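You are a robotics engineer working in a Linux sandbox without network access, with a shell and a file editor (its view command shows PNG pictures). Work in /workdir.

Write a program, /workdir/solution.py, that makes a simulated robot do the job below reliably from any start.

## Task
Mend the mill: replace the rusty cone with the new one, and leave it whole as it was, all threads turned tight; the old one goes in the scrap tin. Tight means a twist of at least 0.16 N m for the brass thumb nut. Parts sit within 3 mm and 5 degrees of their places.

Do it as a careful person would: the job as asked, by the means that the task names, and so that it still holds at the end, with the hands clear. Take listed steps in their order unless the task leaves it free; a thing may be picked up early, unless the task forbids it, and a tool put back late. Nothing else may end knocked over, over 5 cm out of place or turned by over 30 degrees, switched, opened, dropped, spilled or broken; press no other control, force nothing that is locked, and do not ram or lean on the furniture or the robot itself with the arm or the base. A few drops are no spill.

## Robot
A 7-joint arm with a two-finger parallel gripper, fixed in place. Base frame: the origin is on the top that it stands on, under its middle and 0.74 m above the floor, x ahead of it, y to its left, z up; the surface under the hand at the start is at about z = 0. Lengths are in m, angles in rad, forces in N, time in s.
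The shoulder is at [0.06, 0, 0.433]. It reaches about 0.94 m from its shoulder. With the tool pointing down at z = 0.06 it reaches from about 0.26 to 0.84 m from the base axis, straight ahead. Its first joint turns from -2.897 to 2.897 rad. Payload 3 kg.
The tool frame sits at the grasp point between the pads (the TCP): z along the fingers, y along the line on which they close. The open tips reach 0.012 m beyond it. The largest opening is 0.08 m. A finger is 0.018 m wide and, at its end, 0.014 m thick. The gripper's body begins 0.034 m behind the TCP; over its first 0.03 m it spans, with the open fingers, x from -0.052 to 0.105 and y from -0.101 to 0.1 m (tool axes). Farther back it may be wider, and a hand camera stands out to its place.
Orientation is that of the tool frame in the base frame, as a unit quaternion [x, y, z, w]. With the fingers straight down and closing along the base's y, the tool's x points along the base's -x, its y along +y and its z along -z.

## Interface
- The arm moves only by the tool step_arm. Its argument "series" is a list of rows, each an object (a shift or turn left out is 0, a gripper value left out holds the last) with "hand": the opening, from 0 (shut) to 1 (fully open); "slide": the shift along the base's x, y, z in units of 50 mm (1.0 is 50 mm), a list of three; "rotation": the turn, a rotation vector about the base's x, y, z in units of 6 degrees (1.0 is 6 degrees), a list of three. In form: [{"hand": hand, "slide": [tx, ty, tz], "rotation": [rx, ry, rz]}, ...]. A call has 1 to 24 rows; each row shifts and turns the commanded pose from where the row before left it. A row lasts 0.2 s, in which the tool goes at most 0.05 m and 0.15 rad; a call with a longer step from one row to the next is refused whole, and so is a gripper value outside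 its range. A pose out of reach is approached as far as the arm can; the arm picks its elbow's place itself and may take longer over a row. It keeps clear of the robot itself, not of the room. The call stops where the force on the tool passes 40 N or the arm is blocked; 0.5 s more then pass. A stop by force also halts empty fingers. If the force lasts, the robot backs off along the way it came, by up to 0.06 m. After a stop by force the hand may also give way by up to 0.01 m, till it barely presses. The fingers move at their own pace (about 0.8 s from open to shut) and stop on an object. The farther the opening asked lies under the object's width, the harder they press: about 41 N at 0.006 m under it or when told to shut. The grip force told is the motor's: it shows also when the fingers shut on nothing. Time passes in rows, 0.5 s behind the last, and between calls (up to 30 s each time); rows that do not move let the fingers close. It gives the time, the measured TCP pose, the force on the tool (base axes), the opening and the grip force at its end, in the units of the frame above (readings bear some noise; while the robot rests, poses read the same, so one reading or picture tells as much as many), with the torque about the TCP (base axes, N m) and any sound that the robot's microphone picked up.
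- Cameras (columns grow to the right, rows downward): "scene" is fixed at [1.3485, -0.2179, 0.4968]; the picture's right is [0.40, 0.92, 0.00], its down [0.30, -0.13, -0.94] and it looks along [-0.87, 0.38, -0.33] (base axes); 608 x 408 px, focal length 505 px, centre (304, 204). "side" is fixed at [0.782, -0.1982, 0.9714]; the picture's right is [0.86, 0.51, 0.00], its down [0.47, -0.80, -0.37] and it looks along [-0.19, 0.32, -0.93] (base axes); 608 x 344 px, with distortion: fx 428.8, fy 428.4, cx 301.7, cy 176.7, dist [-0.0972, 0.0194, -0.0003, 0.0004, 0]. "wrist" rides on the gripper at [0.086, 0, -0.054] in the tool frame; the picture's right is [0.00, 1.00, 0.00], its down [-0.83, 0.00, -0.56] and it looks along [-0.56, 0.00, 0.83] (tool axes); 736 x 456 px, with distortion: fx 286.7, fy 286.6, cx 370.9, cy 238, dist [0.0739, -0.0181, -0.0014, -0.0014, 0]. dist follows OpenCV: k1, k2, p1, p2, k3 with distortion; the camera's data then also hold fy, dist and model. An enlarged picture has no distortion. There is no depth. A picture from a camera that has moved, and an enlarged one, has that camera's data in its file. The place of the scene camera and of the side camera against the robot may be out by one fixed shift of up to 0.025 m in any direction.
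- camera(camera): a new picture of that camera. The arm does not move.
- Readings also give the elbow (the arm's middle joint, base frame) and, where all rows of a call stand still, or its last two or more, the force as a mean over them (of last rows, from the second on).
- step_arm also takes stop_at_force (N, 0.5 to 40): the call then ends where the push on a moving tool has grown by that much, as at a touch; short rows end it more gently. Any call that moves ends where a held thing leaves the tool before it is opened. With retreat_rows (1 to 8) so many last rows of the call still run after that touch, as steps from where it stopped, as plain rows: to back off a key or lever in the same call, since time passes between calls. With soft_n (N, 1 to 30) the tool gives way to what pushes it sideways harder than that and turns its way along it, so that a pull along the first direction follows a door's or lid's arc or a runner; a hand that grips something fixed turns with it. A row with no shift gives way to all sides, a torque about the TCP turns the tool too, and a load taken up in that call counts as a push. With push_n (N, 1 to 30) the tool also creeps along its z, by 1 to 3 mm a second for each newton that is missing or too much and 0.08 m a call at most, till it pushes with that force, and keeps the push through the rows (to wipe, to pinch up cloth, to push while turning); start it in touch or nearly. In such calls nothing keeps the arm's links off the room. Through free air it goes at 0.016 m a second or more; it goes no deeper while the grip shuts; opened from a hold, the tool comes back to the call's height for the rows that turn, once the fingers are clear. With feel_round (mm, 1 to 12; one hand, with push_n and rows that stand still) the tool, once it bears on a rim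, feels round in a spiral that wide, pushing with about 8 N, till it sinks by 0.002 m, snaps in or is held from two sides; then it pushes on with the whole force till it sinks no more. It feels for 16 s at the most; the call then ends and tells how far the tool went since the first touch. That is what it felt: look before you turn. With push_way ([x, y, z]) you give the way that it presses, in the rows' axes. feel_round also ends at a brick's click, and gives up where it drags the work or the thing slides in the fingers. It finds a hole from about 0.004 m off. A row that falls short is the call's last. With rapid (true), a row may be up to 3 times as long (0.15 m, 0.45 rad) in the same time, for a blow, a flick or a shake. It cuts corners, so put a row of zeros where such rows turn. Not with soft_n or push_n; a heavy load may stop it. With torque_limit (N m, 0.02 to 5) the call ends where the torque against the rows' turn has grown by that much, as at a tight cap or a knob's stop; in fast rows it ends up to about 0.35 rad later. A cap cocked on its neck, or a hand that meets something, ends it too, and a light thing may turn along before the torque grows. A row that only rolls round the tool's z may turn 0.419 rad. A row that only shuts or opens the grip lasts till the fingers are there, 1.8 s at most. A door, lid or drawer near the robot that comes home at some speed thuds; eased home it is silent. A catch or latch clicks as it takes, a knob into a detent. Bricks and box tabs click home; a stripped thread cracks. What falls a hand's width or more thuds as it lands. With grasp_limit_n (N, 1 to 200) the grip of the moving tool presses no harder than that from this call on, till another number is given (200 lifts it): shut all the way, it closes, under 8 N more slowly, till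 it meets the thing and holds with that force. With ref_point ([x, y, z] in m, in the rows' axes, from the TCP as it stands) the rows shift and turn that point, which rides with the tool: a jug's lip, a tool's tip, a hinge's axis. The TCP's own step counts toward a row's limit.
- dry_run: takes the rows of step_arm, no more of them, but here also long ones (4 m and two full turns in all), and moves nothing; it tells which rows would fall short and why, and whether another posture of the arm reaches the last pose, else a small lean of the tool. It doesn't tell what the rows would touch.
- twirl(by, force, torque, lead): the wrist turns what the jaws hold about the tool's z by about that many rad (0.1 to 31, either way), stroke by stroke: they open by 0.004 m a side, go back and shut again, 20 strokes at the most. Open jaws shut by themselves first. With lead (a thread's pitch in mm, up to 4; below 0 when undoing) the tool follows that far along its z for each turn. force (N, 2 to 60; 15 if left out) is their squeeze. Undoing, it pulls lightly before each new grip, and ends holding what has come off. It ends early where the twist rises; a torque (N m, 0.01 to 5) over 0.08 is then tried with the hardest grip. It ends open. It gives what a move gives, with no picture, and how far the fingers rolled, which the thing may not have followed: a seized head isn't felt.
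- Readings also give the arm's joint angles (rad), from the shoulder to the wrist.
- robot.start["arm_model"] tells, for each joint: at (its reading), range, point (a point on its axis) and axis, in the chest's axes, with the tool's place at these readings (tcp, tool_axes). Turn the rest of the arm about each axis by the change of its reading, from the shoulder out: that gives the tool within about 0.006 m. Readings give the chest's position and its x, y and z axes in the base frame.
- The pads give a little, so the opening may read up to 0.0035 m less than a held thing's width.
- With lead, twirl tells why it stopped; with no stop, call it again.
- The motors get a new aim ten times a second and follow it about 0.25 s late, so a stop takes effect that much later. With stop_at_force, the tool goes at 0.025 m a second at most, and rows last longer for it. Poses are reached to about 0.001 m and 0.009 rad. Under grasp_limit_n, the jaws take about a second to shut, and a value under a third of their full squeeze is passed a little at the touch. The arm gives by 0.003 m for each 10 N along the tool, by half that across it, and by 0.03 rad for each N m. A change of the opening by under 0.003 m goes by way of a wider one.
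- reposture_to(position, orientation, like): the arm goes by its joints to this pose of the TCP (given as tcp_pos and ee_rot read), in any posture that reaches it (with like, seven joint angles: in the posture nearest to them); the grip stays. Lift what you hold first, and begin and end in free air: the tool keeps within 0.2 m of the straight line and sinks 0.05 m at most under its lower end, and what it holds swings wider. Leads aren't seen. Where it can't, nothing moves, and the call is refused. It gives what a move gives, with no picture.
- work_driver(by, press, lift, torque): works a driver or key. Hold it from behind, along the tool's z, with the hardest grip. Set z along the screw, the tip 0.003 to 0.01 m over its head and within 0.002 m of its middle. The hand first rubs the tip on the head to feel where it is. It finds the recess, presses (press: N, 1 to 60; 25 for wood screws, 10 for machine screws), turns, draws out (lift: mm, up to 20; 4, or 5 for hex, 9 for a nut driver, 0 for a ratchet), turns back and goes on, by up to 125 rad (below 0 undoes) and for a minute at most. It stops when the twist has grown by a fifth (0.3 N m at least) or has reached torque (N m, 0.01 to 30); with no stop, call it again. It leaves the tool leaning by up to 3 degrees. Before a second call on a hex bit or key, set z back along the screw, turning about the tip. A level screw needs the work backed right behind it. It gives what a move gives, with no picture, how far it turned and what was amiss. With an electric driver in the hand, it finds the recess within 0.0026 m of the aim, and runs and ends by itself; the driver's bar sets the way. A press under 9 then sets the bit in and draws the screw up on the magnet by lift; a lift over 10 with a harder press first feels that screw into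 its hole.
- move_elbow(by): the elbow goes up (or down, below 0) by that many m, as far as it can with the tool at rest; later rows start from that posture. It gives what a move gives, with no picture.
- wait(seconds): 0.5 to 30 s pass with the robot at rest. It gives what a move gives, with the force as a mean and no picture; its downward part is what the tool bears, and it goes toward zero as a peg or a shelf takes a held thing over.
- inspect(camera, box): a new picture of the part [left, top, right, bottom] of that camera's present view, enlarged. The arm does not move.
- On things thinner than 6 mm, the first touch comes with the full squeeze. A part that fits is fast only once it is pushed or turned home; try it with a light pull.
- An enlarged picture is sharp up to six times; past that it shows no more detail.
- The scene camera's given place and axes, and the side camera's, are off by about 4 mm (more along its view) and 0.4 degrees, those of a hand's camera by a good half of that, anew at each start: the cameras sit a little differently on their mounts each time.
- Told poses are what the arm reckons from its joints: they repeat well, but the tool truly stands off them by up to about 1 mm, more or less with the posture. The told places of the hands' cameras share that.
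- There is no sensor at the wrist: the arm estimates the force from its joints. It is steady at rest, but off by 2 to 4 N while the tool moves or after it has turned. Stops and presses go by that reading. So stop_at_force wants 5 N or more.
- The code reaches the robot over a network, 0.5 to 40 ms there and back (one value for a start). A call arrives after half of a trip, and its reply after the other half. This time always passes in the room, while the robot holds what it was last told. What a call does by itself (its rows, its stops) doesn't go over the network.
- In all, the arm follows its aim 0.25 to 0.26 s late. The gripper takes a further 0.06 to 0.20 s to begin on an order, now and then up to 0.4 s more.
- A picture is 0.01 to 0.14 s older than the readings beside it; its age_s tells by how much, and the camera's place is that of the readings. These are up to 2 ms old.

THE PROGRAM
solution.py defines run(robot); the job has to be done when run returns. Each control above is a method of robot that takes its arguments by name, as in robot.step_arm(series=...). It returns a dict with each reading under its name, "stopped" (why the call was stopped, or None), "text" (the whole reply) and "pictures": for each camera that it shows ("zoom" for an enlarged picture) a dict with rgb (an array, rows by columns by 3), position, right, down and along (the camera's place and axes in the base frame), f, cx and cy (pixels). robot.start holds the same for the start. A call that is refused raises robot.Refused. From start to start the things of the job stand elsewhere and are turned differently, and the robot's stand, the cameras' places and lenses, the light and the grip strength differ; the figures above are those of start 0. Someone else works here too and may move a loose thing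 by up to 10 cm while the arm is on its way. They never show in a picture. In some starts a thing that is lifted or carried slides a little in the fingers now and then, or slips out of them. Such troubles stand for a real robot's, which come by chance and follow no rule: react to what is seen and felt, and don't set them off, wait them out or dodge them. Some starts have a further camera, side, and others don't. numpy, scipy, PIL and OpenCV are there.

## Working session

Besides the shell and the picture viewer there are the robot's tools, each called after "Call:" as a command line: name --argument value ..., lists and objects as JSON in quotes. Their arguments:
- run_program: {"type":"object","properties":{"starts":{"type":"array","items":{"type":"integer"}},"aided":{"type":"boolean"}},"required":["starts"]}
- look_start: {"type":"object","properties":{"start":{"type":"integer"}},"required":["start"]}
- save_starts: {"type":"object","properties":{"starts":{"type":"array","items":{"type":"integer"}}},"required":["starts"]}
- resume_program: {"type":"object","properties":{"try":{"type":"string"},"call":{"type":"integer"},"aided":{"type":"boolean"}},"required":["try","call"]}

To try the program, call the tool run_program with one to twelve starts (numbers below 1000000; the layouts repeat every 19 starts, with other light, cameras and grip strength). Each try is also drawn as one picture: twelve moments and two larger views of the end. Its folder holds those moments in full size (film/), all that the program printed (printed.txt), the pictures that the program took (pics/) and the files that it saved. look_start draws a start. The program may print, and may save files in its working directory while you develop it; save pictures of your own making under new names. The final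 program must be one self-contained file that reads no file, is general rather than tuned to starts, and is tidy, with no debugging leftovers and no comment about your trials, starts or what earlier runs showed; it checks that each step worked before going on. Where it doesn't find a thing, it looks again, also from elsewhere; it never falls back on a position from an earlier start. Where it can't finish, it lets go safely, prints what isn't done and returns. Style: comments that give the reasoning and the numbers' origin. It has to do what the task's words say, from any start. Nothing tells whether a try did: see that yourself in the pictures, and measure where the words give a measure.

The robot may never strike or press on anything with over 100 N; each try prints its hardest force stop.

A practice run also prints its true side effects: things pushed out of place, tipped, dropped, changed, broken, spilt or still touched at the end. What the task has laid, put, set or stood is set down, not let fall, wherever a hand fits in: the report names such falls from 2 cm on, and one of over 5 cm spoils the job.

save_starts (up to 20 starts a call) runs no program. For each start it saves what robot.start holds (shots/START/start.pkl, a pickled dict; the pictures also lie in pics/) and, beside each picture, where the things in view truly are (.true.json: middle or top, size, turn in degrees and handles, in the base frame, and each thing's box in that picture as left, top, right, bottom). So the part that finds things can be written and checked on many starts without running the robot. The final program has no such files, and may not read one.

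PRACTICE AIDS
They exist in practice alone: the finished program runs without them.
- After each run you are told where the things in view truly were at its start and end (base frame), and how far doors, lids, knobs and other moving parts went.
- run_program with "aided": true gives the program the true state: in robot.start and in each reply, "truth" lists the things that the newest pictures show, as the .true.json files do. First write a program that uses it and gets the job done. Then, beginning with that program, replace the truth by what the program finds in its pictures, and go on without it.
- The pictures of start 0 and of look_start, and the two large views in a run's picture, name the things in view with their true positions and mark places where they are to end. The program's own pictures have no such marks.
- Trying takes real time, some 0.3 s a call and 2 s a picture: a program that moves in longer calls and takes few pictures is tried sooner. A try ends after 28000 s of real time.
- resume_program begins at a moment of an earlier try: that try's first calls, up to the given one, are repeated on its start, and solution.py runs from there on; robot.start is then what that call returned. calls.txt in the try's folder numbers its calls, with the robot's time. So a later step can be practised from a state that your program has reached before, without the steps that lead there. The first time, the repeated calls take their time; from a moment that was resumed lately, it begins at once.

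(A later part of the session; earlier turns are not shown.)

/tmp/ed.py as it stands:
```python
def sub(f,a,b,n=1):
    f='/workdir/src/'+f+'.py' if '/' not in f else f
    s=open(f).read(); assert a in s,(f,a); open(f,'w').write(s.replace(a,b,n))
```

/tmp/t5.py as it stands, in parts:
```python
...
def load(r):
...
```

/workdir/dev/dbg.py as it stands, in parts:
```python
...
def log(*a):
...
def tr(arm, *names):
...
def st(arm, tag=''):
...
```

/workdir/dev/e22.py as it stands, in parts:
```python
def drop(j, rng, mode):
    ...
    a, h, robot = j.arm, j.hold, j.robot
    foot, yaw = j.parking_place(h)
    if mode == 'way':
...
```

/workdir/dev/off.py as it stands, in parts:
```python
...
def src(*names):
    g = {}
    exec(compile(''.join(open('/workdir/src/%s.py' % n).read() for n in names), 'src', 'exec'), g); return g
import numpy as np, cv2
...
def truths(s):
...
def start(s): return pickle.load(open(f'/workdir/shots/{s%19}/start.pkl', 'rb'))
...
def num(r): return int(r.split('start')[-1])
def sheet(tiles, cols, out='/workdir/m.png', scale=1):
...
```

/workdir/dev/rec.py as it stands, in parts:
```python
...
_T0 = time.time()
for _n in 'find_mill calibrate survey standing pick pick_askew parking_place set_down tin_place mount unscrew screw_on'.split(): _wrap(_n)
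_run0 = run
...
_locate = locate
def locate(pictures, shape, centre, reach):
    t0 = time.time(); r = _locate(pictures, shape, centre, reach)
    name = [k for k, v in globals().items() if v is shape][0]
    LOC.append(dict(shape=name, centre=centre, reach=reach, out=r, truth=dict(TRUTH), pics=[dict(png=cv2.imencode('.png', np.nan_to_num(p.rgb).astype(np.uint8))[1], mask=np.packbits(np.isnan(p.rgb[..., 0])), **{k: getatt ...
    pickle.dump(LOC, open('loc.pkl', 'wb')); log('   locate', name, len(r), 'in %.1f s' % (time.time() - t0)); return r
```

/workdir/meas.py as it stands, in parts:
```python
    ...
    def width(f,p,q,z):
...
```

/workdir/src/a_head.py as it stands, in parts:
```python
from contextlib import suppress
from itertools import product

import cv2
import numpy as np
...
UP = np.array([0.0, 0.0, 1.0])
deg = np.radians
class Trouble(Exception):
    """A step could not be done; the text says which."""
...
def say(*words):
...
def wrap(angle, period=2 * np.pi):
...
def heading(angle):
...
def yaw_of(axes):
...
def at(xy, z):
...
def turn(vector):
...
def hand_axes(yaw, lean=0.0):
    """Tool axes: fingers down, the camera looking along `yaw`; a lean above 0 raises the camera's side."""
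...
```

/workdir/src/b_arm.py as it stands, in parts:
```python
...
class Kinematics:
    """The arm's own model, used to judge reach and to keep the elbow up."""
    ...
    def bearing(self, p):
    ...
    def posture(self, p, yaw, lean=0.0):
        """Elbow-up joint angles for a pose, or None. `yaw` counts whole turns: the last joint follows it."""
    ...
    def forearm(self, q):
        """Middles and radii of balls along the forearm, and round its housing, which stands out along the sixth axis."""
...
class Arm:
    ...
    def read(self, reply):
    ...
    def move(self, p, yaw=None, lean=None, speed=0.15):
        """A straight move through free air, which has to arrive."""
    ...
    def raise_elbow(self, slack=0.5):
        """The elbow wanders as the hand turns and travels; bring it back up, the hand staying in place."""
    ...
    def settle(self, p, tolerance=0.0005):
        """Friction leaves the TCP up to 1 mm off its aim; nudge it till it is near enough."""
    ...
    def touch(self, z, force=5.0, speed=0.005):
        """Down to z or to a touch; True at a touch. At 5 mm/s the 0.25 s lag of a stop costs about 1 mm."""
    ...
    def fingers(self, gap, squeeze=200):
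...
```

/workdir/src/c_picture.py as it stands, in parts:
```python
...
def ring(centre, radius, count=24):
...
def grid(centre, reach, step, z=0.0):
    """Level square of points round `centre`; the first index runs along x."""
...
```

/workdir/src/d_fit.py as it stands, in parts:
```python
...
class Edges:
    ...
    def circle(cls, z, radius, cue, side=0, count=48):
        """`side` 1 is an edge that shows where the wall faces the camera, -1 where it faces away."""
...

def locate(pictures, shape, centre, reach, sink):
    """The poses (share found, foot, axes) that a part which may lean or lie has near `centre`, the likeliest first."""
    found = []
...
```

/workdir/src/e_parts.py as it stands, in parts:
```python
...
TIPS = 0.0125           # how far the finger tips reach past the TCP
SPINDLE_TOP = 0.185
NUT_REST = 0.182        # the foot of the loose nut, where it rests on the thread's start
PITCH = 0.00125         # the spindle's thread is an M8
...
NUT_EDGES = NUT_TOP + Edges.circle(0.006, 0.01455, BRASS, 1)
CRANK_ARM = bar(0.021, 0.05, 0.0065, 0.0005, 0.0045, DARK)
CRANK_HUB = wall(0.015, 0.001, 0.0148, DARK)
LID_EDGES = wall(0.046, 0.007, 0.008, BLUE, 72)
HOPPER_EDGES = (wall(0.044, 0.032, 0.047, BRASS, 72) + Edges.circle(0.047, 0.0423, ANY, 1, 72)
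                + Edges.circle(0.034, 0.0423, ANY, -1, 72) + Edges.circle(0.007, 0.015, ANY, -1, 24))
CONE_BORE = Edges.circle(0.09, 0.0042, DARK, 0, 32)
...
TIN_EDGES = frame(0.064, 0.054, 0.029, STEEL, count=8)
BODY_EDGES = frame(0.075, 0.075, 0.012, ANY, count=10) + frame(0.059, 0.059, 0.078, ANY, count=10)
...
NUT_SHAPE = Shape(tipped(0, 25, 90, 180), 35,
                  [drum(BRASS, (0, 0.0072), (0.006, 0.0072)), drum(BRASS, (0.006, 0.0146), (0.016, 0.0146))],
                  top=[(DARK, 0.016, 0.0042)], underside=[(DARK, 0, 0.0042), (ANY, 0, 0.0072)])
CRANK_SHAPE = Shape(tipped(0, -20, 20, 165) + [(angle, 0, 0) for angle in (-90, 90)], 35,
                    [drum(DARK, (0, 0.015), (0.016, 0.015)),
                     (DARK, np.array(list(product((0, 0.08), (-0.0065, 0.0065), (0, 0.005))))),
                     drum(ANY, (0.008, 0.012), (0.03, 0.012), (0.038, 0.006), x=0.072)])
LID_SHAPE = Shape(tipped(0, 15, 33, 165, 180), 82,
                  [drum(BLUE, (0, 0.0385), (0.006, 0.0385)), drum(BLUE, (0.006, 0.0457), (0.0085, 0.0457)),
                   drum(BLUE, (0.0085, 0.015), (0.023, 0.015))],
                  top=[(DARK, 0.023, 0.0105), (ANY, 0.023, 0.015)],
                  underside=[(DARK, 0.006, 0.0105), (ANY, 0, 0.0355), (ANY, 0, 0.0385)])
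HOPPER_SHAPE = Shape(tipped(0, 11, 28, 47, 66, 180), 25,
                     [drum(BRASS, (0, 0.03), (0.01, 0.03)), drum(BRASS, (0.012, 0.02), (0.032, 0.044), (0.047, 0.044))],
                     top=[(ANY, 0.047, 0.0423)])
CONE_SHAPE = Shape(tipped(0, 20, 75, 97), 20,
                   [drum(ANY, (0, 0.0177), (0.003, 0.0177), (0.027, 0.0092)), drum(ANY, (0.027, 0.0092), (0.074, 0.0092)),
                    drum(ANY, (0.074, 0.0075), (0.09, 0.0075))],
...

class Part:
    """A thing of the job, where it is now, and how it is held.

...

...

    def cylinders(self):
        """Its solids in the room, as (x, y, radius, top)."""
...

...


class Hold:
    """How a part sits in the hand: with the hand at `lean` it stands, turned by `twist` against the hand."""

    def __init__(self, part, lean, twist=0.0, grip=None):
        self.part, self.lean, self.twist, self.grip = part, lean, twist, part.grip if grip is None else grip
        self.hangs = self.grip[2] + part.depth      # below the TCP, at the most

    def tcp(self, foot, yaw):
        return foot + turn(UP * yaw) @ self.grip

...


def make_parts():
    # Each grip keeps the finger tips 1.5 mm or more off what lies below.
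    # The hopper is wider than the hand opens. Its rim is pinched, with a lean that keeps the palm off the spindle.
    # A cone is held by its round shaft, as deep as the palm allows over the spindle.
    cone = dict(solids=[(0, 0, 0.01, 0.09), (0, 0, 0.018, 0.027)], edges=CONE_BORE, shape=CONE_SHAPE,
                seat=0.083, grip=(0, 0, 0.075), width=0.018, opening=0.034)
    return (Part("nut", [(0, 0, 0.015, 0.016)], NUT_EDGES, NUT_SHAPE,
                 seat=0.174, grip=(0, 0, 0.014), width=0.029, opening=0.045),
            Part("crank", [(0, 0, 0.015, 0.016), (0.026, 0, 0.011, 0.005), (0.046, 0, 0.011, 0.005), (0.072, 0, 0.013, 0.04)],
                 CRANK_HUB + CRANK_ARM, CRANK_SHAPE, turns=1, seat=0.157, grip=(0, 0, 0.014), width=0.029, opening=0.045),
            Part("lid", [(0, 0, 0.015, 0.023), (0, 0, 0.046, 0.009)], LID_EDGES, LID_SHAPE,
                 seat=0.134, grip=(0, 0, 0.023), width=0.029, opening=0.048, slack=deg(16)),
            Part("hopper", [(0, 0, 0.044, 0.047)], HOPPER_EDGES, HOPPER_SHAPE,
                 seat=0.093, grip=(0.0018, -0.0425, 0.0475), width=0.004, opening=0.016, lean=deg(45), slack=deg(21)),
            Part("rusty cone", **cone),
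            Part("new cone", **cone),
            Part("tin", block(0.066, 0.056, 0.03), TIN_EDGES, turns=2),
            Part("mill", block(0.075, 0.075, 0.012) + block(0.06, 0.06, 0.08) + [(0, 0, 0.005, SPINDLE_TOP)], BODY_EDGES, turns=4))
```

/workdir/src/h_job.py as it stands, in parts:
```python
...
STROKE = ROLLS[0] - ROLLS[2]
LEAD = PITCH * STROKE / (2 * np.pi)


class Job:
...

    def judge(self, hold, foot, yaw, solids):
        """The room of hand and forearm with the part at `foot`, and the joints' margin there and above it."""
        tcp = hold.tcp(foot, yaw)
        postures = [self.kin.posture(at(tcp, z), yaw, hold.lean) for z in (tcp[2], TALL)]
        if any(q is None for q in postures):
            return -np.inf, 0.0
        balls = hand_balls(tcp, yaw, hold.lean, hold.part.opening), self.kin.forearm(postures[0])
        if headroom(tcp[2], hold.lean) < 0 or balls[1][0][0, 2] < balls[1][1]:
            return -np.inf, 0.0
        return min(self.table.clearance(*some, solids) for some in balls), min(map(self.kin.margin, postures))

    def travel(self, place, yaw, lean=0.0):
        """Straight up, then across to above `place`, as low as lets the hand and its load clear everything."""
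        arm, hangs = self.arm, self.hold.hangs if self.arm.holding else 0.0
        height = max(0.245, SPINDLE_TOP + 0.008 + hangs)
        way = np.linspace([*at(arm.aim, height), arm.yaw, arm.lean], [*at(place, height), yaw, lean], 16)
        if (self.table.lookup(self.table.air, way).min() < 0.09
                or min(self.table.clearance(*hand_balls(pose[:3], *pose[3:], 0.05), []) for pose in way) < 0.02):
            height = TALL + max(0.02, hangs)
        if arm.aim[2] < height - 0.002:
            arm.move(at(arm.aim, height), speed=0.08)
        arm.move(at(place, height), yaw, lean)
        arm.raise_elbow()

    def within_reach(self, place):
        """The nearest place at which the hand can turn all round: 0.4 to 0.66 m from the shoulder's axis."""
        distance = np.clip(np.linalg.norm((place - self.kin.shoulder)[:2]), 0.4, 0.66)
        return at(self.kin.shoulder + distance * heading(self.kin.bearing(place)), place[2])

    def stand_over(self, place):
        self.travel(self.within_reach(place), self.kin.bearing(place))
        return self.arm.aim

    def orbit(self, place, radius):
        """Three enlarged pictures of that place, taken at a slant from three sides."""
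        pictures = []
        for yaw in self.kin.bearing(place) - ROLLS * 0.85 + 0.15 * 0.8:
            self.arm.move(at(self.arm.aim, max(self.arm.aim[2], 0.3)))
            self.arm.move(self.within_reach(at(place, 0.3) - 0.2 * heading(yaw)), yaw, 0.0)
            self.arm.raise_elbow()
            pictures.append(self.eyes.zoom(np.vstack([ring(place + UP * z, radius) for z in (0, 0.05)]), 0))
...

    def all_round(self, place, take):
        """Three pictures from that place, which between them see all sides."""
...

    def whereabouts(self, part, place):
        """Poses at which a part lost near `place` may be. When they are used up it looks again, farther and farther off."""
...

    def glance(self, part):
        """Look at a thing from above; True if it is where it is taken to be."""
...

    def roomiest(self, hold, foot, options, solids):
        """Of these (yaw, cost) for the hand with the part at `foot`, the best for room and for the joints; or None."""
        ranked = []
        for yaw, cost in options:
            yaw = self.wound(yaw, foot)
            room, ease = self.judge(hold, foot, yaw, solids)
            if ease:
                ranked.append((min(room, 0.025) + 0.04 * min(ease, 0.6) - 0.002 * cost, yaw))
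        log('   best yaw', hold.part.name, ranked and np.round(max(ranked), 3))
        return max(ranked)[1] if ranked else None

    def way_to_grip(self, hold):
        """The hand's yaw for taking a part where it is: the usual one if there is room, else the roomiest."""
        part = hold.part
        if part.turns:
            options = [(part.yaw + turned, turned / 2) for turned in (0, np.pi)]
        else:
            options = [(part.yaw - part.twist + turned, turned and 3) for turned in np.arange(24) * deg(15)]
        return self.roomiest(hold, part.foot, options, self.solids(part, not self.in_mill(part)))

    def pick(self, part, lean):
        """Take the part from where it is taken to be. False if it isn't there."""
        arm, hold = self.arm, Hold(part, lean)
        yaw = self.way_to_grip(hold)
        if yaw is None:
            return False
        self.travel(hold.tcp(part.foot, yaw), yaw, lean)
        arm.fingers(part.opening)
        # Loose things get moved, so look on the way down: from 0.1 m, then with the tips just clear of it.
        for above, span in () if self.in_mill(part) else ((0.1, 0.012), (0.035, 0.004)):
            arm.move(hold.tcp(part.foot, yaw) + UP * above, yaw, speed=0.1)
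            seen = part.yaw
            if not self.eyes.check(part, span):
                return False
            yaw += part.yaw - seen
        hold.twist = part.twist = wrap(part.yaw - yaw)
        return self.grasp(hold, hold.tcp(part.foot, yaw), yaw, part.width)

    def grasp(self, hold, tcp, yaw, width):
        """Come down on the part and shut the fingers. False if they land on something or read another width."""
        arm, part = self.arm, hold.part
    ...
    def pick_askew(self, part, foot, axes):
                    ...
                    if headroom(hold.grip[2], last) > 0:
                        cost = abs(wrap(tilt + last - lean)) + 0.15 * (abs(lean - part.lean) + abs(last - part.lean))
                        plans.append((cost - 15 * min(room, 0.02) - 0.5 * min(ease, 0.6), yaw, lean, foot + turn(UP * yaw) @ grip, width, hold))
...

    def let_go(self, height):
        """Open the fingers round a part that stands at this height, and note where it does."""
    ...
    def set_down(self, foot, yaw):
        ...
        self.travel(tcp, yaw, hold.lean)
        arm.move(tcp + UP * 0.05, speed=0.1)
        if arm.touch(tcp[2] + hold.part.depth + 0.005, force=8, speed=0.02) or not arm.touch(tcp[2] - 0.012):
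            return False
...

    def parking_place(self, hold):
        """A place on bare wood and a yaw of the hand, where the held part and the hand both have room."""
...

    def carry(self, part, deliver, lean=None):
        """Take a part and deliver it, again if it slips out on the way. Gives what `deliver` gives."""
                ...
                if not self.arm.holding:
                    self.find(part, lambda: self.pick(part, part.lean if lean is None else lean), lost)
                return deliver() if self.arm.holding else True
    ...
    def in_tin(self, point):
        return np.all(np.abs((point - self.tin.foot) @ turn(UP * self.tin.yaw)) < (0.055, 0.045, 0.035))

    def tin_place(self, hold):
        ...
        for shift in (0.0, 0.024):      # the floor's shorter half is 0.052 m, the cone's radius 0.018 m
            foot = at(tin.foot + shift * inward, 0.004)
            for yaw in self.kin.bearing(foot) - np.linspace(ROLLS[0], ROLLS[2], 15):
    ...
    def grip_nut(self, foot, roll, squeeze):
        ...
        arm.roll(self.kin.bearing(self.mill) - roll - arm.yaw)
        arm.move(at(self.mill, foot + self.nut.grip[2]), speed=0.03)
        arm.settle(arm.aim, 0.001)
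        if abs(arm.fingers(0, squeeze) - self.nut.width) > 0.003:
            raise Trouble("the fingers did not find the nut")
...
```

```bash
cd /workdir && cat >> /tmp/ed.py <<'E'
def between(f,a,b,new):
    f='/workdir/src/%s.py'%f; s=open(f).read(); i=s.index(a); k=s.index(b,i); open(f,'w').write(s[:i]+new+s[k:])
E
python - <<'E'
import sys; sys.path.insert(0,'/tmp')
from ed import *
between('h_job','    def judge(self','    def all_round(','''    def judge(self, hold, foot, yaw, solids):
        """The room of hand and forearm with the part at `foot`, and the joints' margin there and above it."""
        tcp = hold.tcp(foot, yaw)
        postures = [self.kin.posture(at(tcp, z), yaw, hold.lean) for z in (tcp[2], TALL)]
        if any(q is None for q in postures):
            return -np.inf, 0.0
        centres, radii = self.kin.forearm(postures[0])
        if headroom(tcp[2], hold.lean) < 0 or np.any(centres[:, 2] < radii + 0.01):
            return -np.inf, 0.0
        room = min(self.table.clearance(*hand_balls(tcp, yaw, hold.lean, hold.opening), solids),
                   self.table.clearance(centres, radii, solids))
        return room, min(map(self.kin.margin, postures))

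    def travel(self, place, yaw, lean=0.0):
        """Straight up, then across to above `place`, as low as lets the hand and its load clear everything."""
        arm, hangs = self.arm, self.hold.hangs if self.arm.holding else 0.0
        legs = [(*arm.aim[:2], arm.yaw, arm.lean), (*place[:2], yaw, lean)]
        if abs(lean - arm.lean) > 0.01 and abs(yaw - arm.yaw) > 0.5:        # only the upright hand can turn all round
            legs[1:1] = [(*leg[:3], 0.0) for leg in legs if abs(leg[3]) > 0.01]
        way = np.vstack([np.linspace(start, end, 12) for start, end in zip(legs, legs[1:])])
        height = max(0.245, SPINDLE_TOP + 0.008 + hangs)
        if np.abs(way[:, 3]).max() > deg(47):       # the wrist then hangs lower than the fingers
            height = TALL + 0.1
        elif (self.table.lookup(self.table.air, way).min() < 0.09
              or min(self.table.clearance(*hand_balls(at(pose, height), *pose[2:], 0.05), []) for pose in way) < 0.02):
            height = TALL + max(0.02, hangs)
        if arm.aim[2] < height - 0.002:
            arm.move(at(arm.aim, height), speed=0.08)
        for leg in legs[1:]:
            arm.move(at(leg, height), *leg[2:])
            arm.raise_elbow()

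    def within_reach(self, place):
        """The nearest place at which the hand can turn all round: 0.4 to 0.66 m from the shoulder's axis."""
        distance = np.clip(np.linalg.norm((place - self.kin.shoulder)[:2]), 0.4, 0.66)
        return at(self.kin.shoulder + distance * heading(self.kin.bearing(place)), place[2])

    def stand_over(self, place):
        self.travel(self.within_reach(place), self.kin.bearing(place))
        return self.arm.aim

    def attempt(self, action):
        """Gives what the action gives; False, with the hand back up, if the empty hand is blocked on its way."""
        try:
            return action()
        except Blocked:
            if self.arm.holding:
                raise
            self.arm.move(at(self.arm.aim, TALL + 0.05), speed=0.05)
            return False

    def orbit(self, place):
        """Three enlarged pictures of that place, taken at a slant of 40 degrees from three sides."""
        arm, pictures, height = self.arm, [], TALL + 0.02
        arm.move(at(arm.aim, max(arm.aim[2], height)))
        for yaw in self.kin.bearing(place) - ROLLS[1] - (1.8, 0, -1.8) * np.sign(self.kin.bearing(place) - ROLLS[1] - arm.yaw + 1e-9):
            arm.move(self.within_reach(at(place, height) - 0.67 * (height - place[2]) * heading(yaw)), yaw, 0.0)
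            arm.raise_elbow()
            pictures.append(self.eyes.zoom(ring(place + UP * 0.02, 0.07), 0.01, finest=1700))
        return pictures

''')
sub('h_job',"""for yaw in self.kin.bearing(place) - ROLLS[1] - (1.8, 0, -1.8) * np.sign(self.kin.bearing(place) - ROLLS[1] - arm.yaw + 1e-9):""","""for yaw in self.kin.bearing(place) - ROLLS[1] + np.array([1.8, 0, -1.8]):""")
between('h_job','    def whereabouts(self','    def glance(','''    def close_look(self, part, place, pictures):
        """The pose of the part at that place, in a list, from the pictures and three more; empty if it isn't there."""
        slanted = self.orbit(place)
        found = locate(pictures + (slanted if place[2] > 0.05 else self.blanked(slanted, part)), part.shape, place, 0.03, 0.0035)
        log('   close look', part.name, place, [round(pose[0], 2) for pose in found[:3]])
        # The part itself shows some 0.7 of its outline; another part, taken for it, less than 0.5.
        return [(foot, axes) for share, foot, axes in found[:1] if share > 0.53]

    def whereabouts(self, part, place):
        """Poses at which a part lost near `place` may be. When they are used up it looks again, farther and farther off."""
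        steps = [i * heading(0) + j * heading(np.pi / 3) for i, j in product(range(-2, 3), repeat=2)]
        spindle, seen = part is not self.tin and not (part is self.new and self.in_mill(self.rusty)), []
        for centre in at(place, 0) + 0.2 * np.array(sorted(steps, key=np.linalg.norm)):
            if self.table.lookup(self.table.signed(self.table.top), centre) < -0.05:
                continue
            pictures = self.all_round(at(self.stand_over(centre), 0.33), lambda: self.eyes.zoom(ring(centre, 0.15), 0))
            if part is self.tin:
                yield from self.standing(part, self.blanked(pictures, part), centre, 0.15)
                continue
            if spindle and np.linalg.norm(centre - self.mill) < 0.1:
                # What falls near the spindle mostly lands on it again, in reach of the usual grip; the hopper maybe askew.
                spindle, foot = False, self.mill + UP * (NUT_REST if part is self.nut else part.seat)
                if part is self.hopper:
                    yield from self.close_look(part, foot, pictures)
                yield foot, turn(UP * (best_yaw(pictures, CRANK_ARM, foot) if part is self.crank else part.yaw))
            for share, foot, axes in locate(self.blanked(pictures, part), part.shape, centre, 0.15, 0.012)[:3]:
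                middle = foot + axes @ part.shape.middle
                if share > 0.47 and all(np.linalg.norm(middle - other) > 0.025 for other in seen):
                    seen.append(middle)
                    for pose in self.close_look(part, at(middle, TIN_FLOOR * self.in_tin(middle)), pictures):
                        yield pose
                        seen.pop()      # it is there, but the hand failed: look at it anew from the next place

    def find(self, part, confirm, place=None):
        """Try `confirm` with the part where it was last seen, then wherever it may be.

        A part that has fallen over, or that the usual grip can't get at, is first stood up in a clear place.
        """
        for _ in range(5):
            if part.foot is not None:
                if self.attempt(confirm):
                    return
                place = part.foot
            say("looking for the", part.name)
            for foot, axes in self.whereabouts(part, place):
                tilt = np.arccos(min(axes[2, 2], 1))
                part.foot, part.yaw = foot, yaw_of(axes)
                log('   pose', part.name, foot, 'tilt %.0f' % np.degrees(tilt)); tr(self.arm, part.name)
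                if part is self.rusty and self.in_tin(foot + axes @ part.shape.middle):
                    return
                if tilt < deg(5) and self.attempt(confirm):
                    return
                if part.shape and (tilt >= deg(5) or not self.in_mill(part)) and self.rescue(part, foot, axes):
                    break
            else:
                break
        part.foot = None
        raise Trouble("the %s was not found in a pose in which it can be taken" % part.name)

''')
between('h_job','    def roomiest(self','    def let_go(','''    def roomiest(self, hold, foot, options, solids):
        """Of these (yaw, cost) for the hand with the part at `foot`, the best for room and for the joints; or None."""
        ranked = []
        for yaw, cost in options:
            yaw = self.wound(yaw, foot)
            room, ease = self.judge(hold, foot, yaw, solids)
            if room > 0:
                ranked.append((min(room, 0.025) + 0.04 * min(ease, 0.6) - 0.002 * cost, yaw, room))
        log('   best yaw', hold.part.name, ranked and np.round(max(ranked), 3))
        return max(ranked)[1] if ranked else None

    def way_to_grip(self, hold, foot, yaw, solids):
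        """The hand's yaw for taking a part in that pose: the usual one if there is room, else the roomiest; or None."""
        if hold.part.turns:
            options = [(yaw + turned, turned / 2) for turned in (0, np.pi)]
        else:
            options = [(yaw - hold.part.twist + turned, turned and 3) for turned in np.arange(24) * deg(15)]
        return self.roomiest(hold, foot, options, solids)

    def pick(self, part, lean):
        """Take the part from where it is taken to be. False if it isn't there, or if the hand has no room."""
        arm, hold, solids = self.arm, Hold(part, lean), self.solids(part, not self.in_mill(part))
        yaw = self.way_to_grip(hold, part.foot, part.yaw, solids)
        if yaw is None:
            return False
        self.travel(hold.tcp(part.foot, yaw), yaw, lean)
        arm.fingers(hold.opening)
        # Loose things get moved, so look on the way down: from 0.1 m, then with the tips just clear of it.
        for above, span in () if self.in_mill(part) else ((0.1, 0.012), (0.035, 0.004)):
            arm.move(hold.tcp(part.foot, yaw) + UP * above, yaw, speed=0.1)
            seen = part.yaw
            if not self.eyes.check(part, span):
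                return False
            yaw += part.yaw - seen
            if self.judge(hold, part.foot, yaw, solids)[0] < -0.002:
                return False
        hold.twist = part.twist = wrap(part.yaw - yaw)
        return self.grasp(hold, hold.tcp(part.foot, yaw), yaw)

    def grasp(self, hold, tcp, yaw):
        """Come down on the part and shut the fingers. False if they land on something or read another width."""
        arm = self.arm
        arm.move(tcp + UP * 0.035, yaw, speed=0.1)
        if arm.touch(tcp[2], force=8, speed=0.015):
            st(arm, 'touched')
            if arm.p[2] > tcp[2] + 0.006:
                return False
            tcp = at(tcp, arm.p[2] + 0.002)
        arm.settle(tcp)
        if abs(arm.fingers(0) - hold.width) > min(0.003, hold.width / 2):
            st(arm, 'width')
            arm.fingers(hold.opening)
            return False
        self.hold, arm.holding, hold.part.foot = hold, hold.part, None
        return True

    def rescues(self, part, foot, axes):
        """Ways (yaw, hold when taken, hold when set down) to stand up a part in any pose; the best first.

        The fingers close along the level line about which it has tipped, so leaning the hand back stands it up.
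        """
        way, count, plans = np.arctan2(axes[1, 2], axes[0, 2]), 2, []
        if abs(axes[2, 2]) > np.cos(deg(7)):
            way, count = yaw_of(axes), 4 if part.turns else 12
        leans, solids = deg(np.arange(-70, 81, 2.5)), self.solids(part)
        for yaw in self.wound(way + np.arange(count) * 2 * np.pi / count, foot):
            tilt, local = np.arctan2(axes[:, 2] @ heading(yaw), axes[2, 2]), turn(-UP * yaw) @ axes
            twist = yaw_of(turn([0, -tilt, 0]) @ local)     # the part's turn against the hand, once it stands
            grip = part.spare_grip(tilt, twist)
            point = turn([0, tilt, 0]) @ grip.point
            point[2] = max(point[2], 0.0155 - foot[2])      # a leaning finger's corner reaches 0.015 m down
            hull = part.shape.points @ local.T - point
            for lean in leans[np.abs(wrap(leans - tilt - grip.lean)) <= grip.slack]:
                first = Hold(part, lean, grip._replace(point=point))
                room, ease = self.judge(first, foot, yaw, solids)
                for last in leans if room > 0 else ():
                    swing, left = turn([0, last - lean, 0]), abs(wrap(tilt + last - lean))
                    height = max(-(hull @ swing[2]).min(), 0.015)
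                    # It has to fall upright; failing that it is turned onto its side, or only moved to a clear place.
                    rests = min(abs(left - abs(tilt)), abs(left - np.pi / 2)) < deg(4)
                    if (left < part.shape.rights or rests) and headroom(height, last) > 0:
                        then = Hold(part, last, grip._replace(point=at(swing @ point, height)), twist)
                        then.hangs = np.linalg.norm(hull, axis=1).max()
                        cost = left + (left > part.shape.rights) + 0.15 * (abs(lean - part.lean) + abs(last - part.lean))
                        plans.append((cost - 15 * min(room, 0.02) - 0.5 * min(ease, 0.6), yaw, first, then))
        return [plan[1:] for plan in sorted(plans, key=lambda plan: plan[0])]

    def rescue(self, part, foot, axes):
        """Take a part that leans, lies or is hemmed in, and stand it up in a clear place. False if it wasn't taken."""
        arm, tried = self.arm, []
        for yaw, first, then in self.rescues(part, foot, axes):
            if len(tried) == 8 or any(abs(then.lean - lean) < deg(8) and abs(yaw - way) < 0.1 for way, lean in tried):
                continue
            tried.append((yaw, then.lean))
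            log('   askew', part.name, 'yaw, lean, last', np.degrees([yaw, first.lean, then.lean]), first.tcp(foot, yaw), then.grip)
            if self.parking_place(then, yaw):
                break
        else:
            return False

        def take():
            tcp = first.tcp(foot, yaw)
            self.travel(tcp, yaw, first.lean)
            arm.fingers(first.opening + 0.006)
            arm.move(tcp + UP * 0.06, speed=0.1)
            return self.grasp(then, tcp, yaw)

        if not self.attempt(take):
            return False
        self.park()
        arm.move(arm.aim - BACK * arm.R[:, 2], speed=0.03)      # out along the fingers: the part may lean on them
        return True

''')
sub('h_job',"arm.fingers(part.opening)\n\n    def set_down","arm.fingers(self.hold.opening)\n\n    def set_down")
sub('h_job',"arm.move(tcp + UP * 0.05, speed=0.1)\n        if arm.touch(tcp[2] + hold","arm.move(tcp + UP * 0.05)\n        if arm.touch(tcp[2] + hold")
between('h_job','    def parking_place(self','    def carry(','''    def parking_place(self, hold, start):
        """A place on bare wood and a yaw of the hand, where the held part and the hand both have room; or None."""
        part, table, solids, ranked = hold.part, self.table, self.solids(hold.part), []
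        feet = grid(self.mill, 0.34, 0.015).reshape(-1, 3)
        feet = feet[table.lookup(table.room, feet) > 0.02]
        feet = feet[table.lookup(table.air, np.linspace(feet, self.mill, 12)).min(0) > 0.04]
        # Near the mill is best, but away from the table's edge and from the cone, which a nudge would topple.
        merit = 0.1 * np.minimum(table.lookup(table.room, feet), 0.08) - 0.06 * np.linalg.norm(feet - self.mill, axis=1)
        if self.new.foot is not None and not self.in_mill(self.new):
            merit += 0.07 * np.minimum(np.linalg.norm(feet - self.new.foot, axis=1), 0.18)
        for way in start + wrap(np.arange(12) * deg(30)):
            tcps = hold.tcp(feet, way)
            room = np.min([table.clearance(*hand_balls(places, way, hold.lean, hold.opening + 0.01), solids)
                           for places in (tcps, tcps - BACK * hand_axes(way, hold.lean)[:, 2])], 0)
            room = np.minimum(room, table.standing_room(part, feet, way + hold.twist, solids) - 0.005)
            # The joints are at ease with the wrist (0.2 m behind the TCP) 0.42 to 0.7 m from the shoulder's axis.
            wrists = tcps - 0.2 * hand_axes(way, hold.lean)[:, 2] - self.kin.shoulder
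            strain = np.maximum(np.abs(np.linalg.norm(wrists[:, :2], axis=1) - 0.56) - 0.14, 0)
            yaws = np.array([self.wound(way, foot) for foot in feet])
            # A short way without turning the hand keeps the load over the mill's edges for the least time.
            scores = np.minimum(room, 0.025) + merit - 0.2 * strain - 0.008 * np.abs(yaws - start)
            ranked += [(scores[i], i, yaws[i]) for i in np.flatnonzero((room > 0.008) & (strain < 0.08))]
        usual = Hold(part, part.lean)
        for _, i, yaw in sorted(ranked, reverse=True)[:600]:
            if abs(self.kin.bearing(feet[i]) - yaw - ROLLS[1]) < STROKE / 2:
                room, ease = self.judge(hold, feet[i], yaw, solids)
                if room > 0.008 and ease > 0.2 and self.way_to_grip(usual, feet[i], yaw + hold.twist, solids) is not None:
                    return feet[i], yaw
        return None

    def park(self):
        """Stand the held part on the table."""
        for _ in range(3):
            place = self.parking_place(self.hold, self.arm.yaw)
            if not place:
                break
            if self.set_down(*place):
                return True
            self.table.block(place[0])
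        raise Trouble("there is no room to set down the %s" % self.hold.part.name)

''')
sub('h_job',"""        return np.all(np.abs((point - self.tin.foot)""","""        return self.tin.foot is not None and np.all(np.abs((point - self.tin.foot)""")
sub('h_job',"at(tin.foot + shift * inward, 0.004)","at(tin.foot + shift * inward, TIN_FLOOR)")
sub('h_job',"LEAD = PITCH * STROKE / (2 * np.pi)\n","LEAD = PITCH * STROKE / (2 * np.pi)\nBACK = 0.05                             # how far the fingers are drawn back from a part that they have stood up\n")
sub('h_job',"- self.nut.width)","- self.nut.grip.width)")
sub('h_job',"foot + self.nut.grip[2]","foot + self.nut.grip.point[2]")
sub('h_job',"Hold(part, part.lean)","Hold(part, part.grip.lean)")
sub('h_job',"(abs(lean - part.lean) + abs(last - part.lean))","(abs(lean - part.grip.lean) + abs(last - part.grip.lean))")
sub('h_job',"part.lean if lean is None","part.grip.lean if lean is None")
sub('e_parts',"PITCH = ","TIN_FLOOR = 0.004\nPITCH = ")
between('e_parts','class Part:','    def cylinders(','''class Grip(NamedTuple):
    """A way to hold a part."""
    point: np.ndarray       # the TCP, from the foot of the standing part, in axes that turn with the hand
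    width: float            # the opening that is read on it
    opening: float          # of the fingers as they come down round it
    lean: float = 0.0       # of the hand against the part's axis
    slack: float = np.pi    # how far that lean may differ


class Part:
    """A thing of the job, and where it is now.

    solids: upright cylinders (x, y, radius, height) that contain it, the one that is gripped first.
    turns: how many of its yaws look alike (0: round).  seat: the height of its foot in the mill.
    """

    def __init__(self, name, solids, edges, shape=None, grip=None, turns=0, seat=0.0):
        self.name, self.solids, self.edges, self.shape = name, np.array(solids), edges, shape
        self.grip, self.turns, self.seat, self.height = grip, turns, seat, solids[0][3]
        self.depth = grip and self.height - grip.point[2] + TIPS    # it can slide this far in the fingers, then it is lost
        self.foot, self.yaw, self.twist = None, 0.0, 0.0

    def spare_grip(self, tilt, twist):
        """The grip for standing it up from that tilt, where it is turned by `twist` against the hand."""
        if self.shape is CONE_SHAPE:        # nearer its weight
            return self.grip._replace(point=UP * 0.062)
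        if self.shape is CRANK_SHAPE and abs(np.sin(twist)) > 0.6:      # its arm is in a finger's way at the hub
            return Grip(0.072 * heading(twist) + UP * 0.024, 0.0235, 0.04)
        if self.shape is LID_SHAPE and abs(tilt) > np.pi / 2:       # the thin wall on its underside
            return Grip(np.array([0, -0.037, -0.0075]), 0.004, 0.014, np.pi, deg(62))
        return self.grip

''')
between('e_parts','class Hold:','    def tcp(','''class Hold:
    """How a part sits in the hand: with the hand at `lean` it stands, turned by `twist` against the hand."""

    def __init__(self, part, lean, grip=None, twist=0.0):
        self.part, self.lean, self.twist = part, lean, twist
        self.grip, self.width, self.opening = (grip or part.grip)[:3]
        self.hangs = self.grip[2] + part.depth      # below the TCP, at the most

''')
s=open('src/e_parts.py').read(); i=s.index('def make_parts():')
open('src/e_parts.py','w').write(s[:i]+'''def make_parts():
    # Each grip keeps the finger tips 1.5 mm or more off what lies below.
    # The hopper is wider than the hand opens. Its rim is pinched, with a lean that keeps the palm off the spindle.
    # A cone is held by its round shaft, as deep as the palm allows over the spindle.
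    cone = [(0, 0, 0.01, 0.09), (0, 0, 0.018, 0.027)], CONE_BORE, CONE_SHAPE, Grip(UP * 0.075, 0.018, 0.034)
    crank = [(0, 0, 0.015, 0.016), (0.026, 0, 0.011, 0.005), (0.046, 0, 0.011, 0.005), (0.072, 0, 0.013, 0.04)]
    body = block(0.075, 0.075, 0.012) + block(0.06, 0.06, 0.08) + [(0, 0, 0.005, SPINDLE_TOP)]
    return (Part("nut", [(0, 0, 0.015, 0.016)], NUT_EDGES, NUT_SHAPE, Grip(UP * 0.014, 0.029, 0.045), seat=0.174),
            Part("crank", crank, CRANK_HUB + CRANK_ARM, CRANK_SHAPE, Grip(UP * 0.014, 0.029, 0.045), turns=1, seat=0.157),
            Part("lid", [(0, 0, 0.015, 0.023), (0, 0, 0.046, 0.009)], LID_EDGES, LID_SHAPE,
                 Grip(UP * 0.023, 0.029, 0.048, slack=deg(16)), seat=0.134),
            Part("hopper", [(0, 0, 0.044, 0.047)], HOPPER_EDGES, HOPPER_SHAPE,
                 Grip(np.array([0.0018, -0.0425, 0.0475]), 0.004, 0.016, deg(45), deg(21)), seat=0.093),
            Part("rusty cone", *cone, seat=0.083),
            Part("new cone", *cone, seat=0.083),
            Part("tin", block(0.066, 0.056, 0.03), TIN_EDGES, turns=2),
            Part("mill", body, BODY_EDGES, turns=4))
''')
sub('a_head',"from itertools import product\n","from itertools import product\nfrom typing import NamedTuple\n")
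sub('/workdir/dev/rec.py',"pick pick_askew","pick rescue")
sub('/workdir/dev/rec.py',"""def locate(pictures, shape, centre, reach):
    t0 = time.time(); r = _locate(pictures, shape, centre, reach)""","""def locate(pictures, shape, centre, reach, sink):
    t0 = time.time(); r = _locate(pictures, shape, centre, reach, sink)""")
sub('/workdir/dev/rec.py',"log('   locate', name, len(r),","log('   locate', name, reach, [round(x[0], 2) for x in r[:3]],")
for e in ('e21','e22'): sub('/workdir/dev/%s.py'%e,"j.parking_place(h)","j.parking_place(h, a.yaw)")
E
grep -n "\.grip\b\|\.opening\|\.lean\b.*part\|part\.lean\|\.width\|\.slack" src/h_job.py | cut -c1-150; sed -n 1,22p src/a_head.py
```

```text
47:        room = min(self.table.clearance(*hand_balls(tcp, yaw, hold.lean, hold.opening), solids),
264:        arm.fingers(hold.opening)
287:        if abs(arm.fingers(0) - hold.width) > min(0.003, hold.width / 2):
289:            arm.fingers(hold.opening)
310:            for lean in leans[np.abs(wrap(leans - tilt - grip.lean)) <= grip.slack]:
321:                        cost = left + (left > part.shape.rights) + 0.15 * (abs(lean - part.grip.lean) + abs(last - part.grip.lean))
332:            log('   askew', part.name, 'yaw, lean, last', np.degrees([yaw, first.lean, then.lean]), first.tcp(foot, yaw), then.grip)
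341:            arm.fingers(first.opening + 0.006)
355:        arm.fingers(self.hold.opening)
380:            room = np.min([table.clearance(*hand_balls(places, way, hold.lean, hold.opening + 0.01), solids)
390:        usual = Hold(part, part.grip.lean)
415:                    self.find(part, lambda: self.pick(part, part.grip.lean if lean is None else lean), lost)
471:        above, height = hold.tcp(at(self.mill, SPINDLE_TOP + part.depth + 0.003), yaw), seat + hold.grip[2]
561:        arm.move(at(self.mill, foot + self.nut.grip.point[2]), speed=0.03)
563:        if abs(arm.fingers(0, squeeze) - self.nut.grip.width) > 0.003:
from contextlib import suppress
from itertools import product
from typing import NamedTuple

import cv2
import numpy as np
from scipy import ndimage
from scipy.optimize import least_squares
from scipy.spatial.transform import Rotation

UP = np.array([0.0, 0.0, 1.0])
deg = np.radians


class Trouble(Exception):
    """A step could not be done; the text says which."""


class Blocked(Trouble):
    """A move did not arrive."""
```

```bash
cd /workdir && python - <<'E'
import sys; sys.path.insert(0,'/tmp')
from ed import *
sub('h_job',"yaws = np.array([self.wound(way, foot) for foot in feet])","yaws = self.wound(way, feet.T)")
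E
cat > /tmp/v9.py <<'E'
import sys; sys.path.insert(0,'/workdir/dev')
from off import *
import time
G=src('a_head','b_arm','c_picture','d_fit','e_parts','f_eyes','g_table','h_job'); G['log']=lambda *a:None; globals().update(G)
def job_of(run):
    d=pickle.load(open(run+'/survey.pkl','rb')); j=Job.__new__(Job); j.kin=Kinematics(start(num(run))); j.parts=make_parts()
    j.nut,j.crank,j.lid,j.hopper,j.rusty,j.new,j.tin,j.body=j.parts; j.mill=d['mill']; j.mill_yaw=d['yaw']; j.table=Table.__new__(Table); j.table.__dict__.update(d['table'])
    j.body.foot,j.body.yaw=j.mill,j.mill_yaw
    for p,(f,y) in zip(j.parts,d['parts']): p.foot,p.yaw=f,y
    for p in j.parts[:5]: p.foot,p.yaw=j.mill+UP*p.seat,j.mill_yaw
    return j
def runs():
    R={}
    for f in sorted(glob.glob('/workdir/runs/0*/survey.pkl')): R[num(f[:-11])%19]=f[:-11]
    return [R[k] for k in sorted(R)]
def plan(run):
    j=job_of(run); s='%2d'%(num(run)%19); t0=time.time()
    for p in j.parts[:4]:
        h=Hold(p,p.grip.lean); S=j.solids(p,False)
        y=j.way_to_grip(h,p.foot,p.yaw,S) if p is not j.nut else j.kin.bearing(j.mill)-ROLLS[2]
        if y is None: s+=' | NO PICK '+p.name; break
        r=j.judge(h,p.foot,y,S)[0]; h.twist=p.twist=wrap(p.yaw-y); p.foot=None; pl=j.parking_place(h,y)
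        if not pl: s+=' | NO PARK '+p.name; break
        r2=j.judge(h,*pl,j.solids(p)); p.foot,p.yaw=pl[0],pl[1]+h.twist
        s+=' | %s %3.0f d%3.0f t%4.0f r%3.0f e%.1f'%(p.name[:3],1e3*min(r,.099),1e3*np.linalg.norm(pl[0]-j.mill),np.degrees(pl[1]-y),1e3*min(r2[0],.099),r2[1])
    s+=' | tin %s'%[int(np.degrees(l)) for l in deg([0,-15,-30]) if j.tin_place(Hold(j.rusty,l))][:1]; j.rusty.foot=j.tin.foot
    for p in (j.new,j.hopper,j.lid,j.crank,j.nut):
        h=Hold(p,p.grip.lean); S=j.solids(p); y=j.way_to_grip(h,p.foot,p.yaw,S)
        s+=' %s'%('NONE' if y is None else '%2.0f'%(1e3*min(j.judge(h,p.foot,y,S)[0],.099))); p.foot=j.mill+UP*p.seat
    return s+' %.0fs'%(time.time()-t0)
if __name__=='__main__':
    from multiprocessing import Pool
    for s in Pool(2).map(plan,runs(),1): print(s)
E
export OMP_NUM_THREADS=1 OPENBLAS_NUM_THREADS=1; python /tmp/v9.py
```

```text
 0 | nut  83 d182 t -30 r 27 e0.7 | cra  83 d201 t   0 r 28 e0.8 | lid  83 d176 t  30 r 31 e0.4 | hop  83 d195 t  -0 r 32 e0.6 | tin [-14] 44 32 31 28 27 4s
 1 | nut  73 d176 t -30 r 23 e0.7 | cra  73 d204 t   0 r 27 e0.8 | lid  73 d182 t -30 r 27 e0.4 | hop  99 d196 t  -0 r 26 e0.5 | tin [-14] 51 26 27 27 23 3s
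 2 | nut  99 d182 t -30 r 26 e0.4 | cra  99 d197 t  -0 r 26 e0.6 | lid  99 d183 t   0 r 33 e0.2 | hop  77 d191 t   0 r 26 e0.6 | tin [0] 45 26 33 26 26 4s
 3 | nut  45 d188 t -30 r 28 e0.4 | cra  45 d212 t   0 r 27 e0.6 | lid  45 d212 t   0 r 34 e0.8 | hop  67 d190 t   0 r 26 e0.5 | tin [0] 28 26 41 27 28 4s
 4 | nut  49 d168 t -30 r 12 e0.8 | cra  49 d200 t  -0 r 26 e0.5 | lid  49 d176 t   0 r 28 e0.2 | hop  68 d190 t   0 r 26 e0.6 | tin [0] 24 26 28 26 12 4s
 5 | nut  45 d201 t -30 r 37 e0.4 | cra  43 d240 t   0 r 31 e0.7 | lid  43 d365 t -30 r 23 e0.6 | hop  55 d162 t   0 r 28 e0.7 | tin [0] 28 28 23 34 39 4s
 6 | nut  96 d221 t   0 r 10 e0.8 | cra  85 d200 t  -0 r 26 e0.4 | lid  76 d210 t   0 r 31 e0.8 | hop  99 d171 t   0 r 28 e0.7 | tin [0] 58 28 34 26 10 4s
 7 | nut  99 d168 t -30 r  9 e0.7 | cra  99 d197 t   0 r 21 e0.8 | lid  95 d181 t  30 r 23 e0.4 | hop  97 d182 t   0 r 26 e0.6 | tin [0] 12 26 23 21  9 4s
 8 | nut  24 d168 t -30 r 13 e0.5 | cra  27 d195 t   0 r 20 e0.8 | lid  27 d183 t  30 r 22 e0.8 | hop  61 d168 t  -0 r 38 e0.8 | tin [0] NONE 38 22 20 13 4s
 9 | nut  46 d182 t -30 r 27 e0.5 | cra  46 d197 t   0 r 26 e0.7 | lid  46 d176 t   0 r 27 e0.2 | hop  64 d191 t   0 r 26 e0.8 | tin [0] 31 26 27 26 27 4s
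10 | nut  74 d175 t -30 r 12 e0.4 | cra  77 d197 t  -0 r 21 e0.6 | lid  77 d328 t   0 r 29 e0.7 | hop  79 d168 t   0 r 33 e0.7 | tin [0] NONE 33 29 21 12 5s
11 | nut  13 d183 t -30 r 13 e0.6 | cra  13 d218 t   0 r 29 e0.5 | lid  52 d345 t   0 r 12 e0.5 | hop  34 d225 t  -0 r 34 e0.5 | tin [0] 25 64 12 29 13 3s
12 | nut  69 d168 t -30 r 29 e0.6 | cra  55 d204 t   0 r 24 e0.8 | lid  44 d225 t   0 r 62 e0.3 | hop  86 d208 t   0 r 28 e0.5 | tin [0] NONE 28 62 24 29 4s
13 | nut  16 d291 t -30 r 25 e0.8 | cra  13 d315 t  -0 r 28 e0.7 | lid  27 d211 t   0 r 27 e0.7 | hop  49 d190 t   0 r 30 e0.5 | tin [0] 48 44 31 28 25 3s
14 | nut  99 d171 t -30 r  9 e0.8 | cra  99 d210 t   0 r 28 e0.8 | lid  99 d175 t  30 r 23 e0.4 | hop  96 d190 t   0 r 26 e0.5 | tin [0] 36 26 23 28  9 4s
15 | nut  36 d181 t -30 r 27 e0.4 | cra  36 d202 t   0 r 28 e0.6 | lid  36 d287 t   0 r 23 e0.6 | hop  61 d181 t  -0 r 26 e0.6 | tin [0] 39 26 23 28 27 4s
16 | nut  72 d162 t -30 r 10 e0.7 | cra  65 d195 t   0 r 20 e0.8 | lid  65 d181 t  30 r 36 e0.4 | hop  99 d181 t   0 r 26 e0.5 | tin [0] NONE 26 36 20 10 4s
17 | nut  42 d183 t -30 r 28 e0.6 | cra  45 d204 t   0 r 33 e0.8 | lid  45 d181 t   0 r 29 e0.3 | hop  75 d208 t   0 r 28 e0.6 | tin [-29] 44 28 29 33 28 5s
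18 | nut  13 d168 t -30 r  9 e0.8 | cra  13 d191 t   0 r 27 e0.5 | lid  40 d255 t   0 r 38 e0.7 | hop  49 d182 t   0 r 26 e0.7 | tin [0] NONE 26 38 27  9 3s
```

```bash
cd /workdir && python - <<'E'
import sys; sys.path.insert(0,'/tmp')
from ed import *
sub('h_job',"""            scores = np.minimum(room, 0.025) + merit - 0.2 * strain - 0.008 * np.abs(yaws - start)
            ranked += [(scores[i], i, yaws[i]) for i in np.flatnonzero((room > 0.008) & (strain < 0.08))]
        usual = Hold(part, part.grip.lean)
        for _, i, yaw in sorted(ranked, reverse=True)[:600]:
            if abs(self.kin.bearing(feet[i]) - yaw - ROLLS[1]) < STROKE / 2:
                room, ease = self.judge(hold, feet[i], yaw, solids)
                if room > 0.008 and ease > 0.2 and self.way_to_grip(usual, feet[i], yaw + hold.twist, solids) is not None:
                    return feet[i], yaw
        return None
""","""            scores, room = merit - 0.2 * strain - 0.008 * np.abs(yaws - start), np.minimum(room, 0.025)
            fits = (room > 0.008) & (strain < 0.08) & (np.abs(self.kin.bearing(feet.T) - yaws - ROLLS[1]) < STROKE / 2)
            ranked += [(scores[i] + room[i], room[i], i, yaws[i]) for i in np.flatnonzero(fits)]
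        # The forearm and the joints are slow to judge, and can only lower a score: so take the best first.
        best, place, usual = -np.inf, None, Hold(part, part.grip.lean)
        for score, room, i, yaw in sorted(ranked, reverse=True)[:600]:
            if score <= best:
                break
            left, ease = self.judge(hold, feet[i], yaw, solids)
            score -= max(room - left, 0) + 0.04 * max(0.4 - ease, 0)
            if (score > best and left > 0.008 and ease > 0.2
                    and self.way_to_grip(usual, feet[i], yaw + hold.twist, solids) is not None):
                best, place = score, (feet[i], yaw)
        return place
""")
E
cat > /tmp/w1.py <<'E'
import sys; sys.path.insert(0,'/tmp')
from v9 import *
for run in runs():
    j=job_of(run); h=Hold(j.new,0.0); p=j.new
    for q in j.parts[:5]: q.foot=None
    S=j.solids(p); R=[]
    for y in np.arange(24)*deg(15):
        y=j.wound(y,p.foot); r,e=j.judge(h,p.foot,y,S)
        if e: R.append((r,j.table.clearance(*hand_balls(h.tcp(p.foot,y),y,0,h.opening),S),j.table.clearance(*hand_balls(h.tcp(p.foot,y),y,0,h.opening),[])))
    print(num(run)%19,run[-11:],'d %.3f'%np.linalg.norm(p.foot-j.mill),np.round(max(R),3),end=' || ')
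E
export OMP_NUM_THREADS=1 OPENBLAS_NUM_THREADS=1; python /tmp/w1.py
```

```text
0 032_start19 d 0.170 [0.051 0.051 0.133] || 1 036_start20 d 0.186 [0.059 0.059 0.125] || 2 036_start21 d 0.169 [0.045 0.055 0.181] || 3 036_start22 d 0.117 [0.028 0.028 0.185] || 4 036_start23 d 0.209 [0.024 0.043 0.053] || 5 037_start24 d 0.130 [0.032 0.036 0.124] || 6 037_start25 d 0.215 [0.074 0.075 0.121] || 7 037_start26 d 0.122 [0.012 0.02  0.02 ] || 8 037_start27 d 0.222 [-0.061 -0.043 -0.043] || 9 037_start28 d 0.144 [0.04  0.048 0.054] || 10 037_start29 d 0.104 [-0.014 -0.011 -0.011] || 11 037_start30 d 0.110 [0.031 0.031 0.151] || 12 037_start31 d 0.187 [-0.052 -0.017 -0.017] || 13 033_start32 d 0.163 [0.06  0.06  0.168] || 14 032_start33 d 0.154 [0.044 0.059 0.088] || 15 033_start34 d 0.153 [0.044 0.051 0.203] || 16 033_start35 d 0.222 [-0.045 -0.027 -0.027] || 17 032_start36 d 0.165 [0.044 0.046 0.126] || 18 031_start37 d 0.149 [-0.055 -0.036 -0.036] || 
```

```bash
cd /workdir && cat > /tmp/w2.py <<'E'
import sys; sys.path.insert(0,'/tmp')
from v9 import *
T=[]
for run in runs():
    if num(run)%19 not in (7,8,10,12,16,18): continue
    j=job_of(run); tb=j.table; im=np.dstack([tb.bare*200,(tb.air>0)*160,tb.floor*200]).astype(np.uint8).copy()
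    px=lambda p:tuple(((p[:2]-tb.cells[0,0,:2])/tb.STEP).astype(int)[::-1].tolist())
    for p,c in ((j.new.foot,(255,255,255)),(j.mill,(0,0,0)),(j.tin.foot,(0,0,255)),(j.kin.shoulder,(255,0,255))): cv2.circle(im,px(p),3,c,-1)
    for t in truths(num(run)).values():
        if 'leaflet' in t['name']:
            c=np.array(t['centre']); A=turn(UP*deg(t['yaw'])); h=np.array(t['size'])/2
            cv2.polylines(im,[np.array([px(c+A@(h*[a,b,0])) for a,b in ((1,1),(1,-1),(-1,-1),(-1,1))])],True,(255,0,0)); print(t['size'])
    T.append(im)
sheet(T,3,scale=1.7)
E
python /tmp/w2.py
```

```text
[0.42, 0.193, 0.265]
[0.42, 0.193, 0.265]
[0.42, 0.193, 0.265]
```

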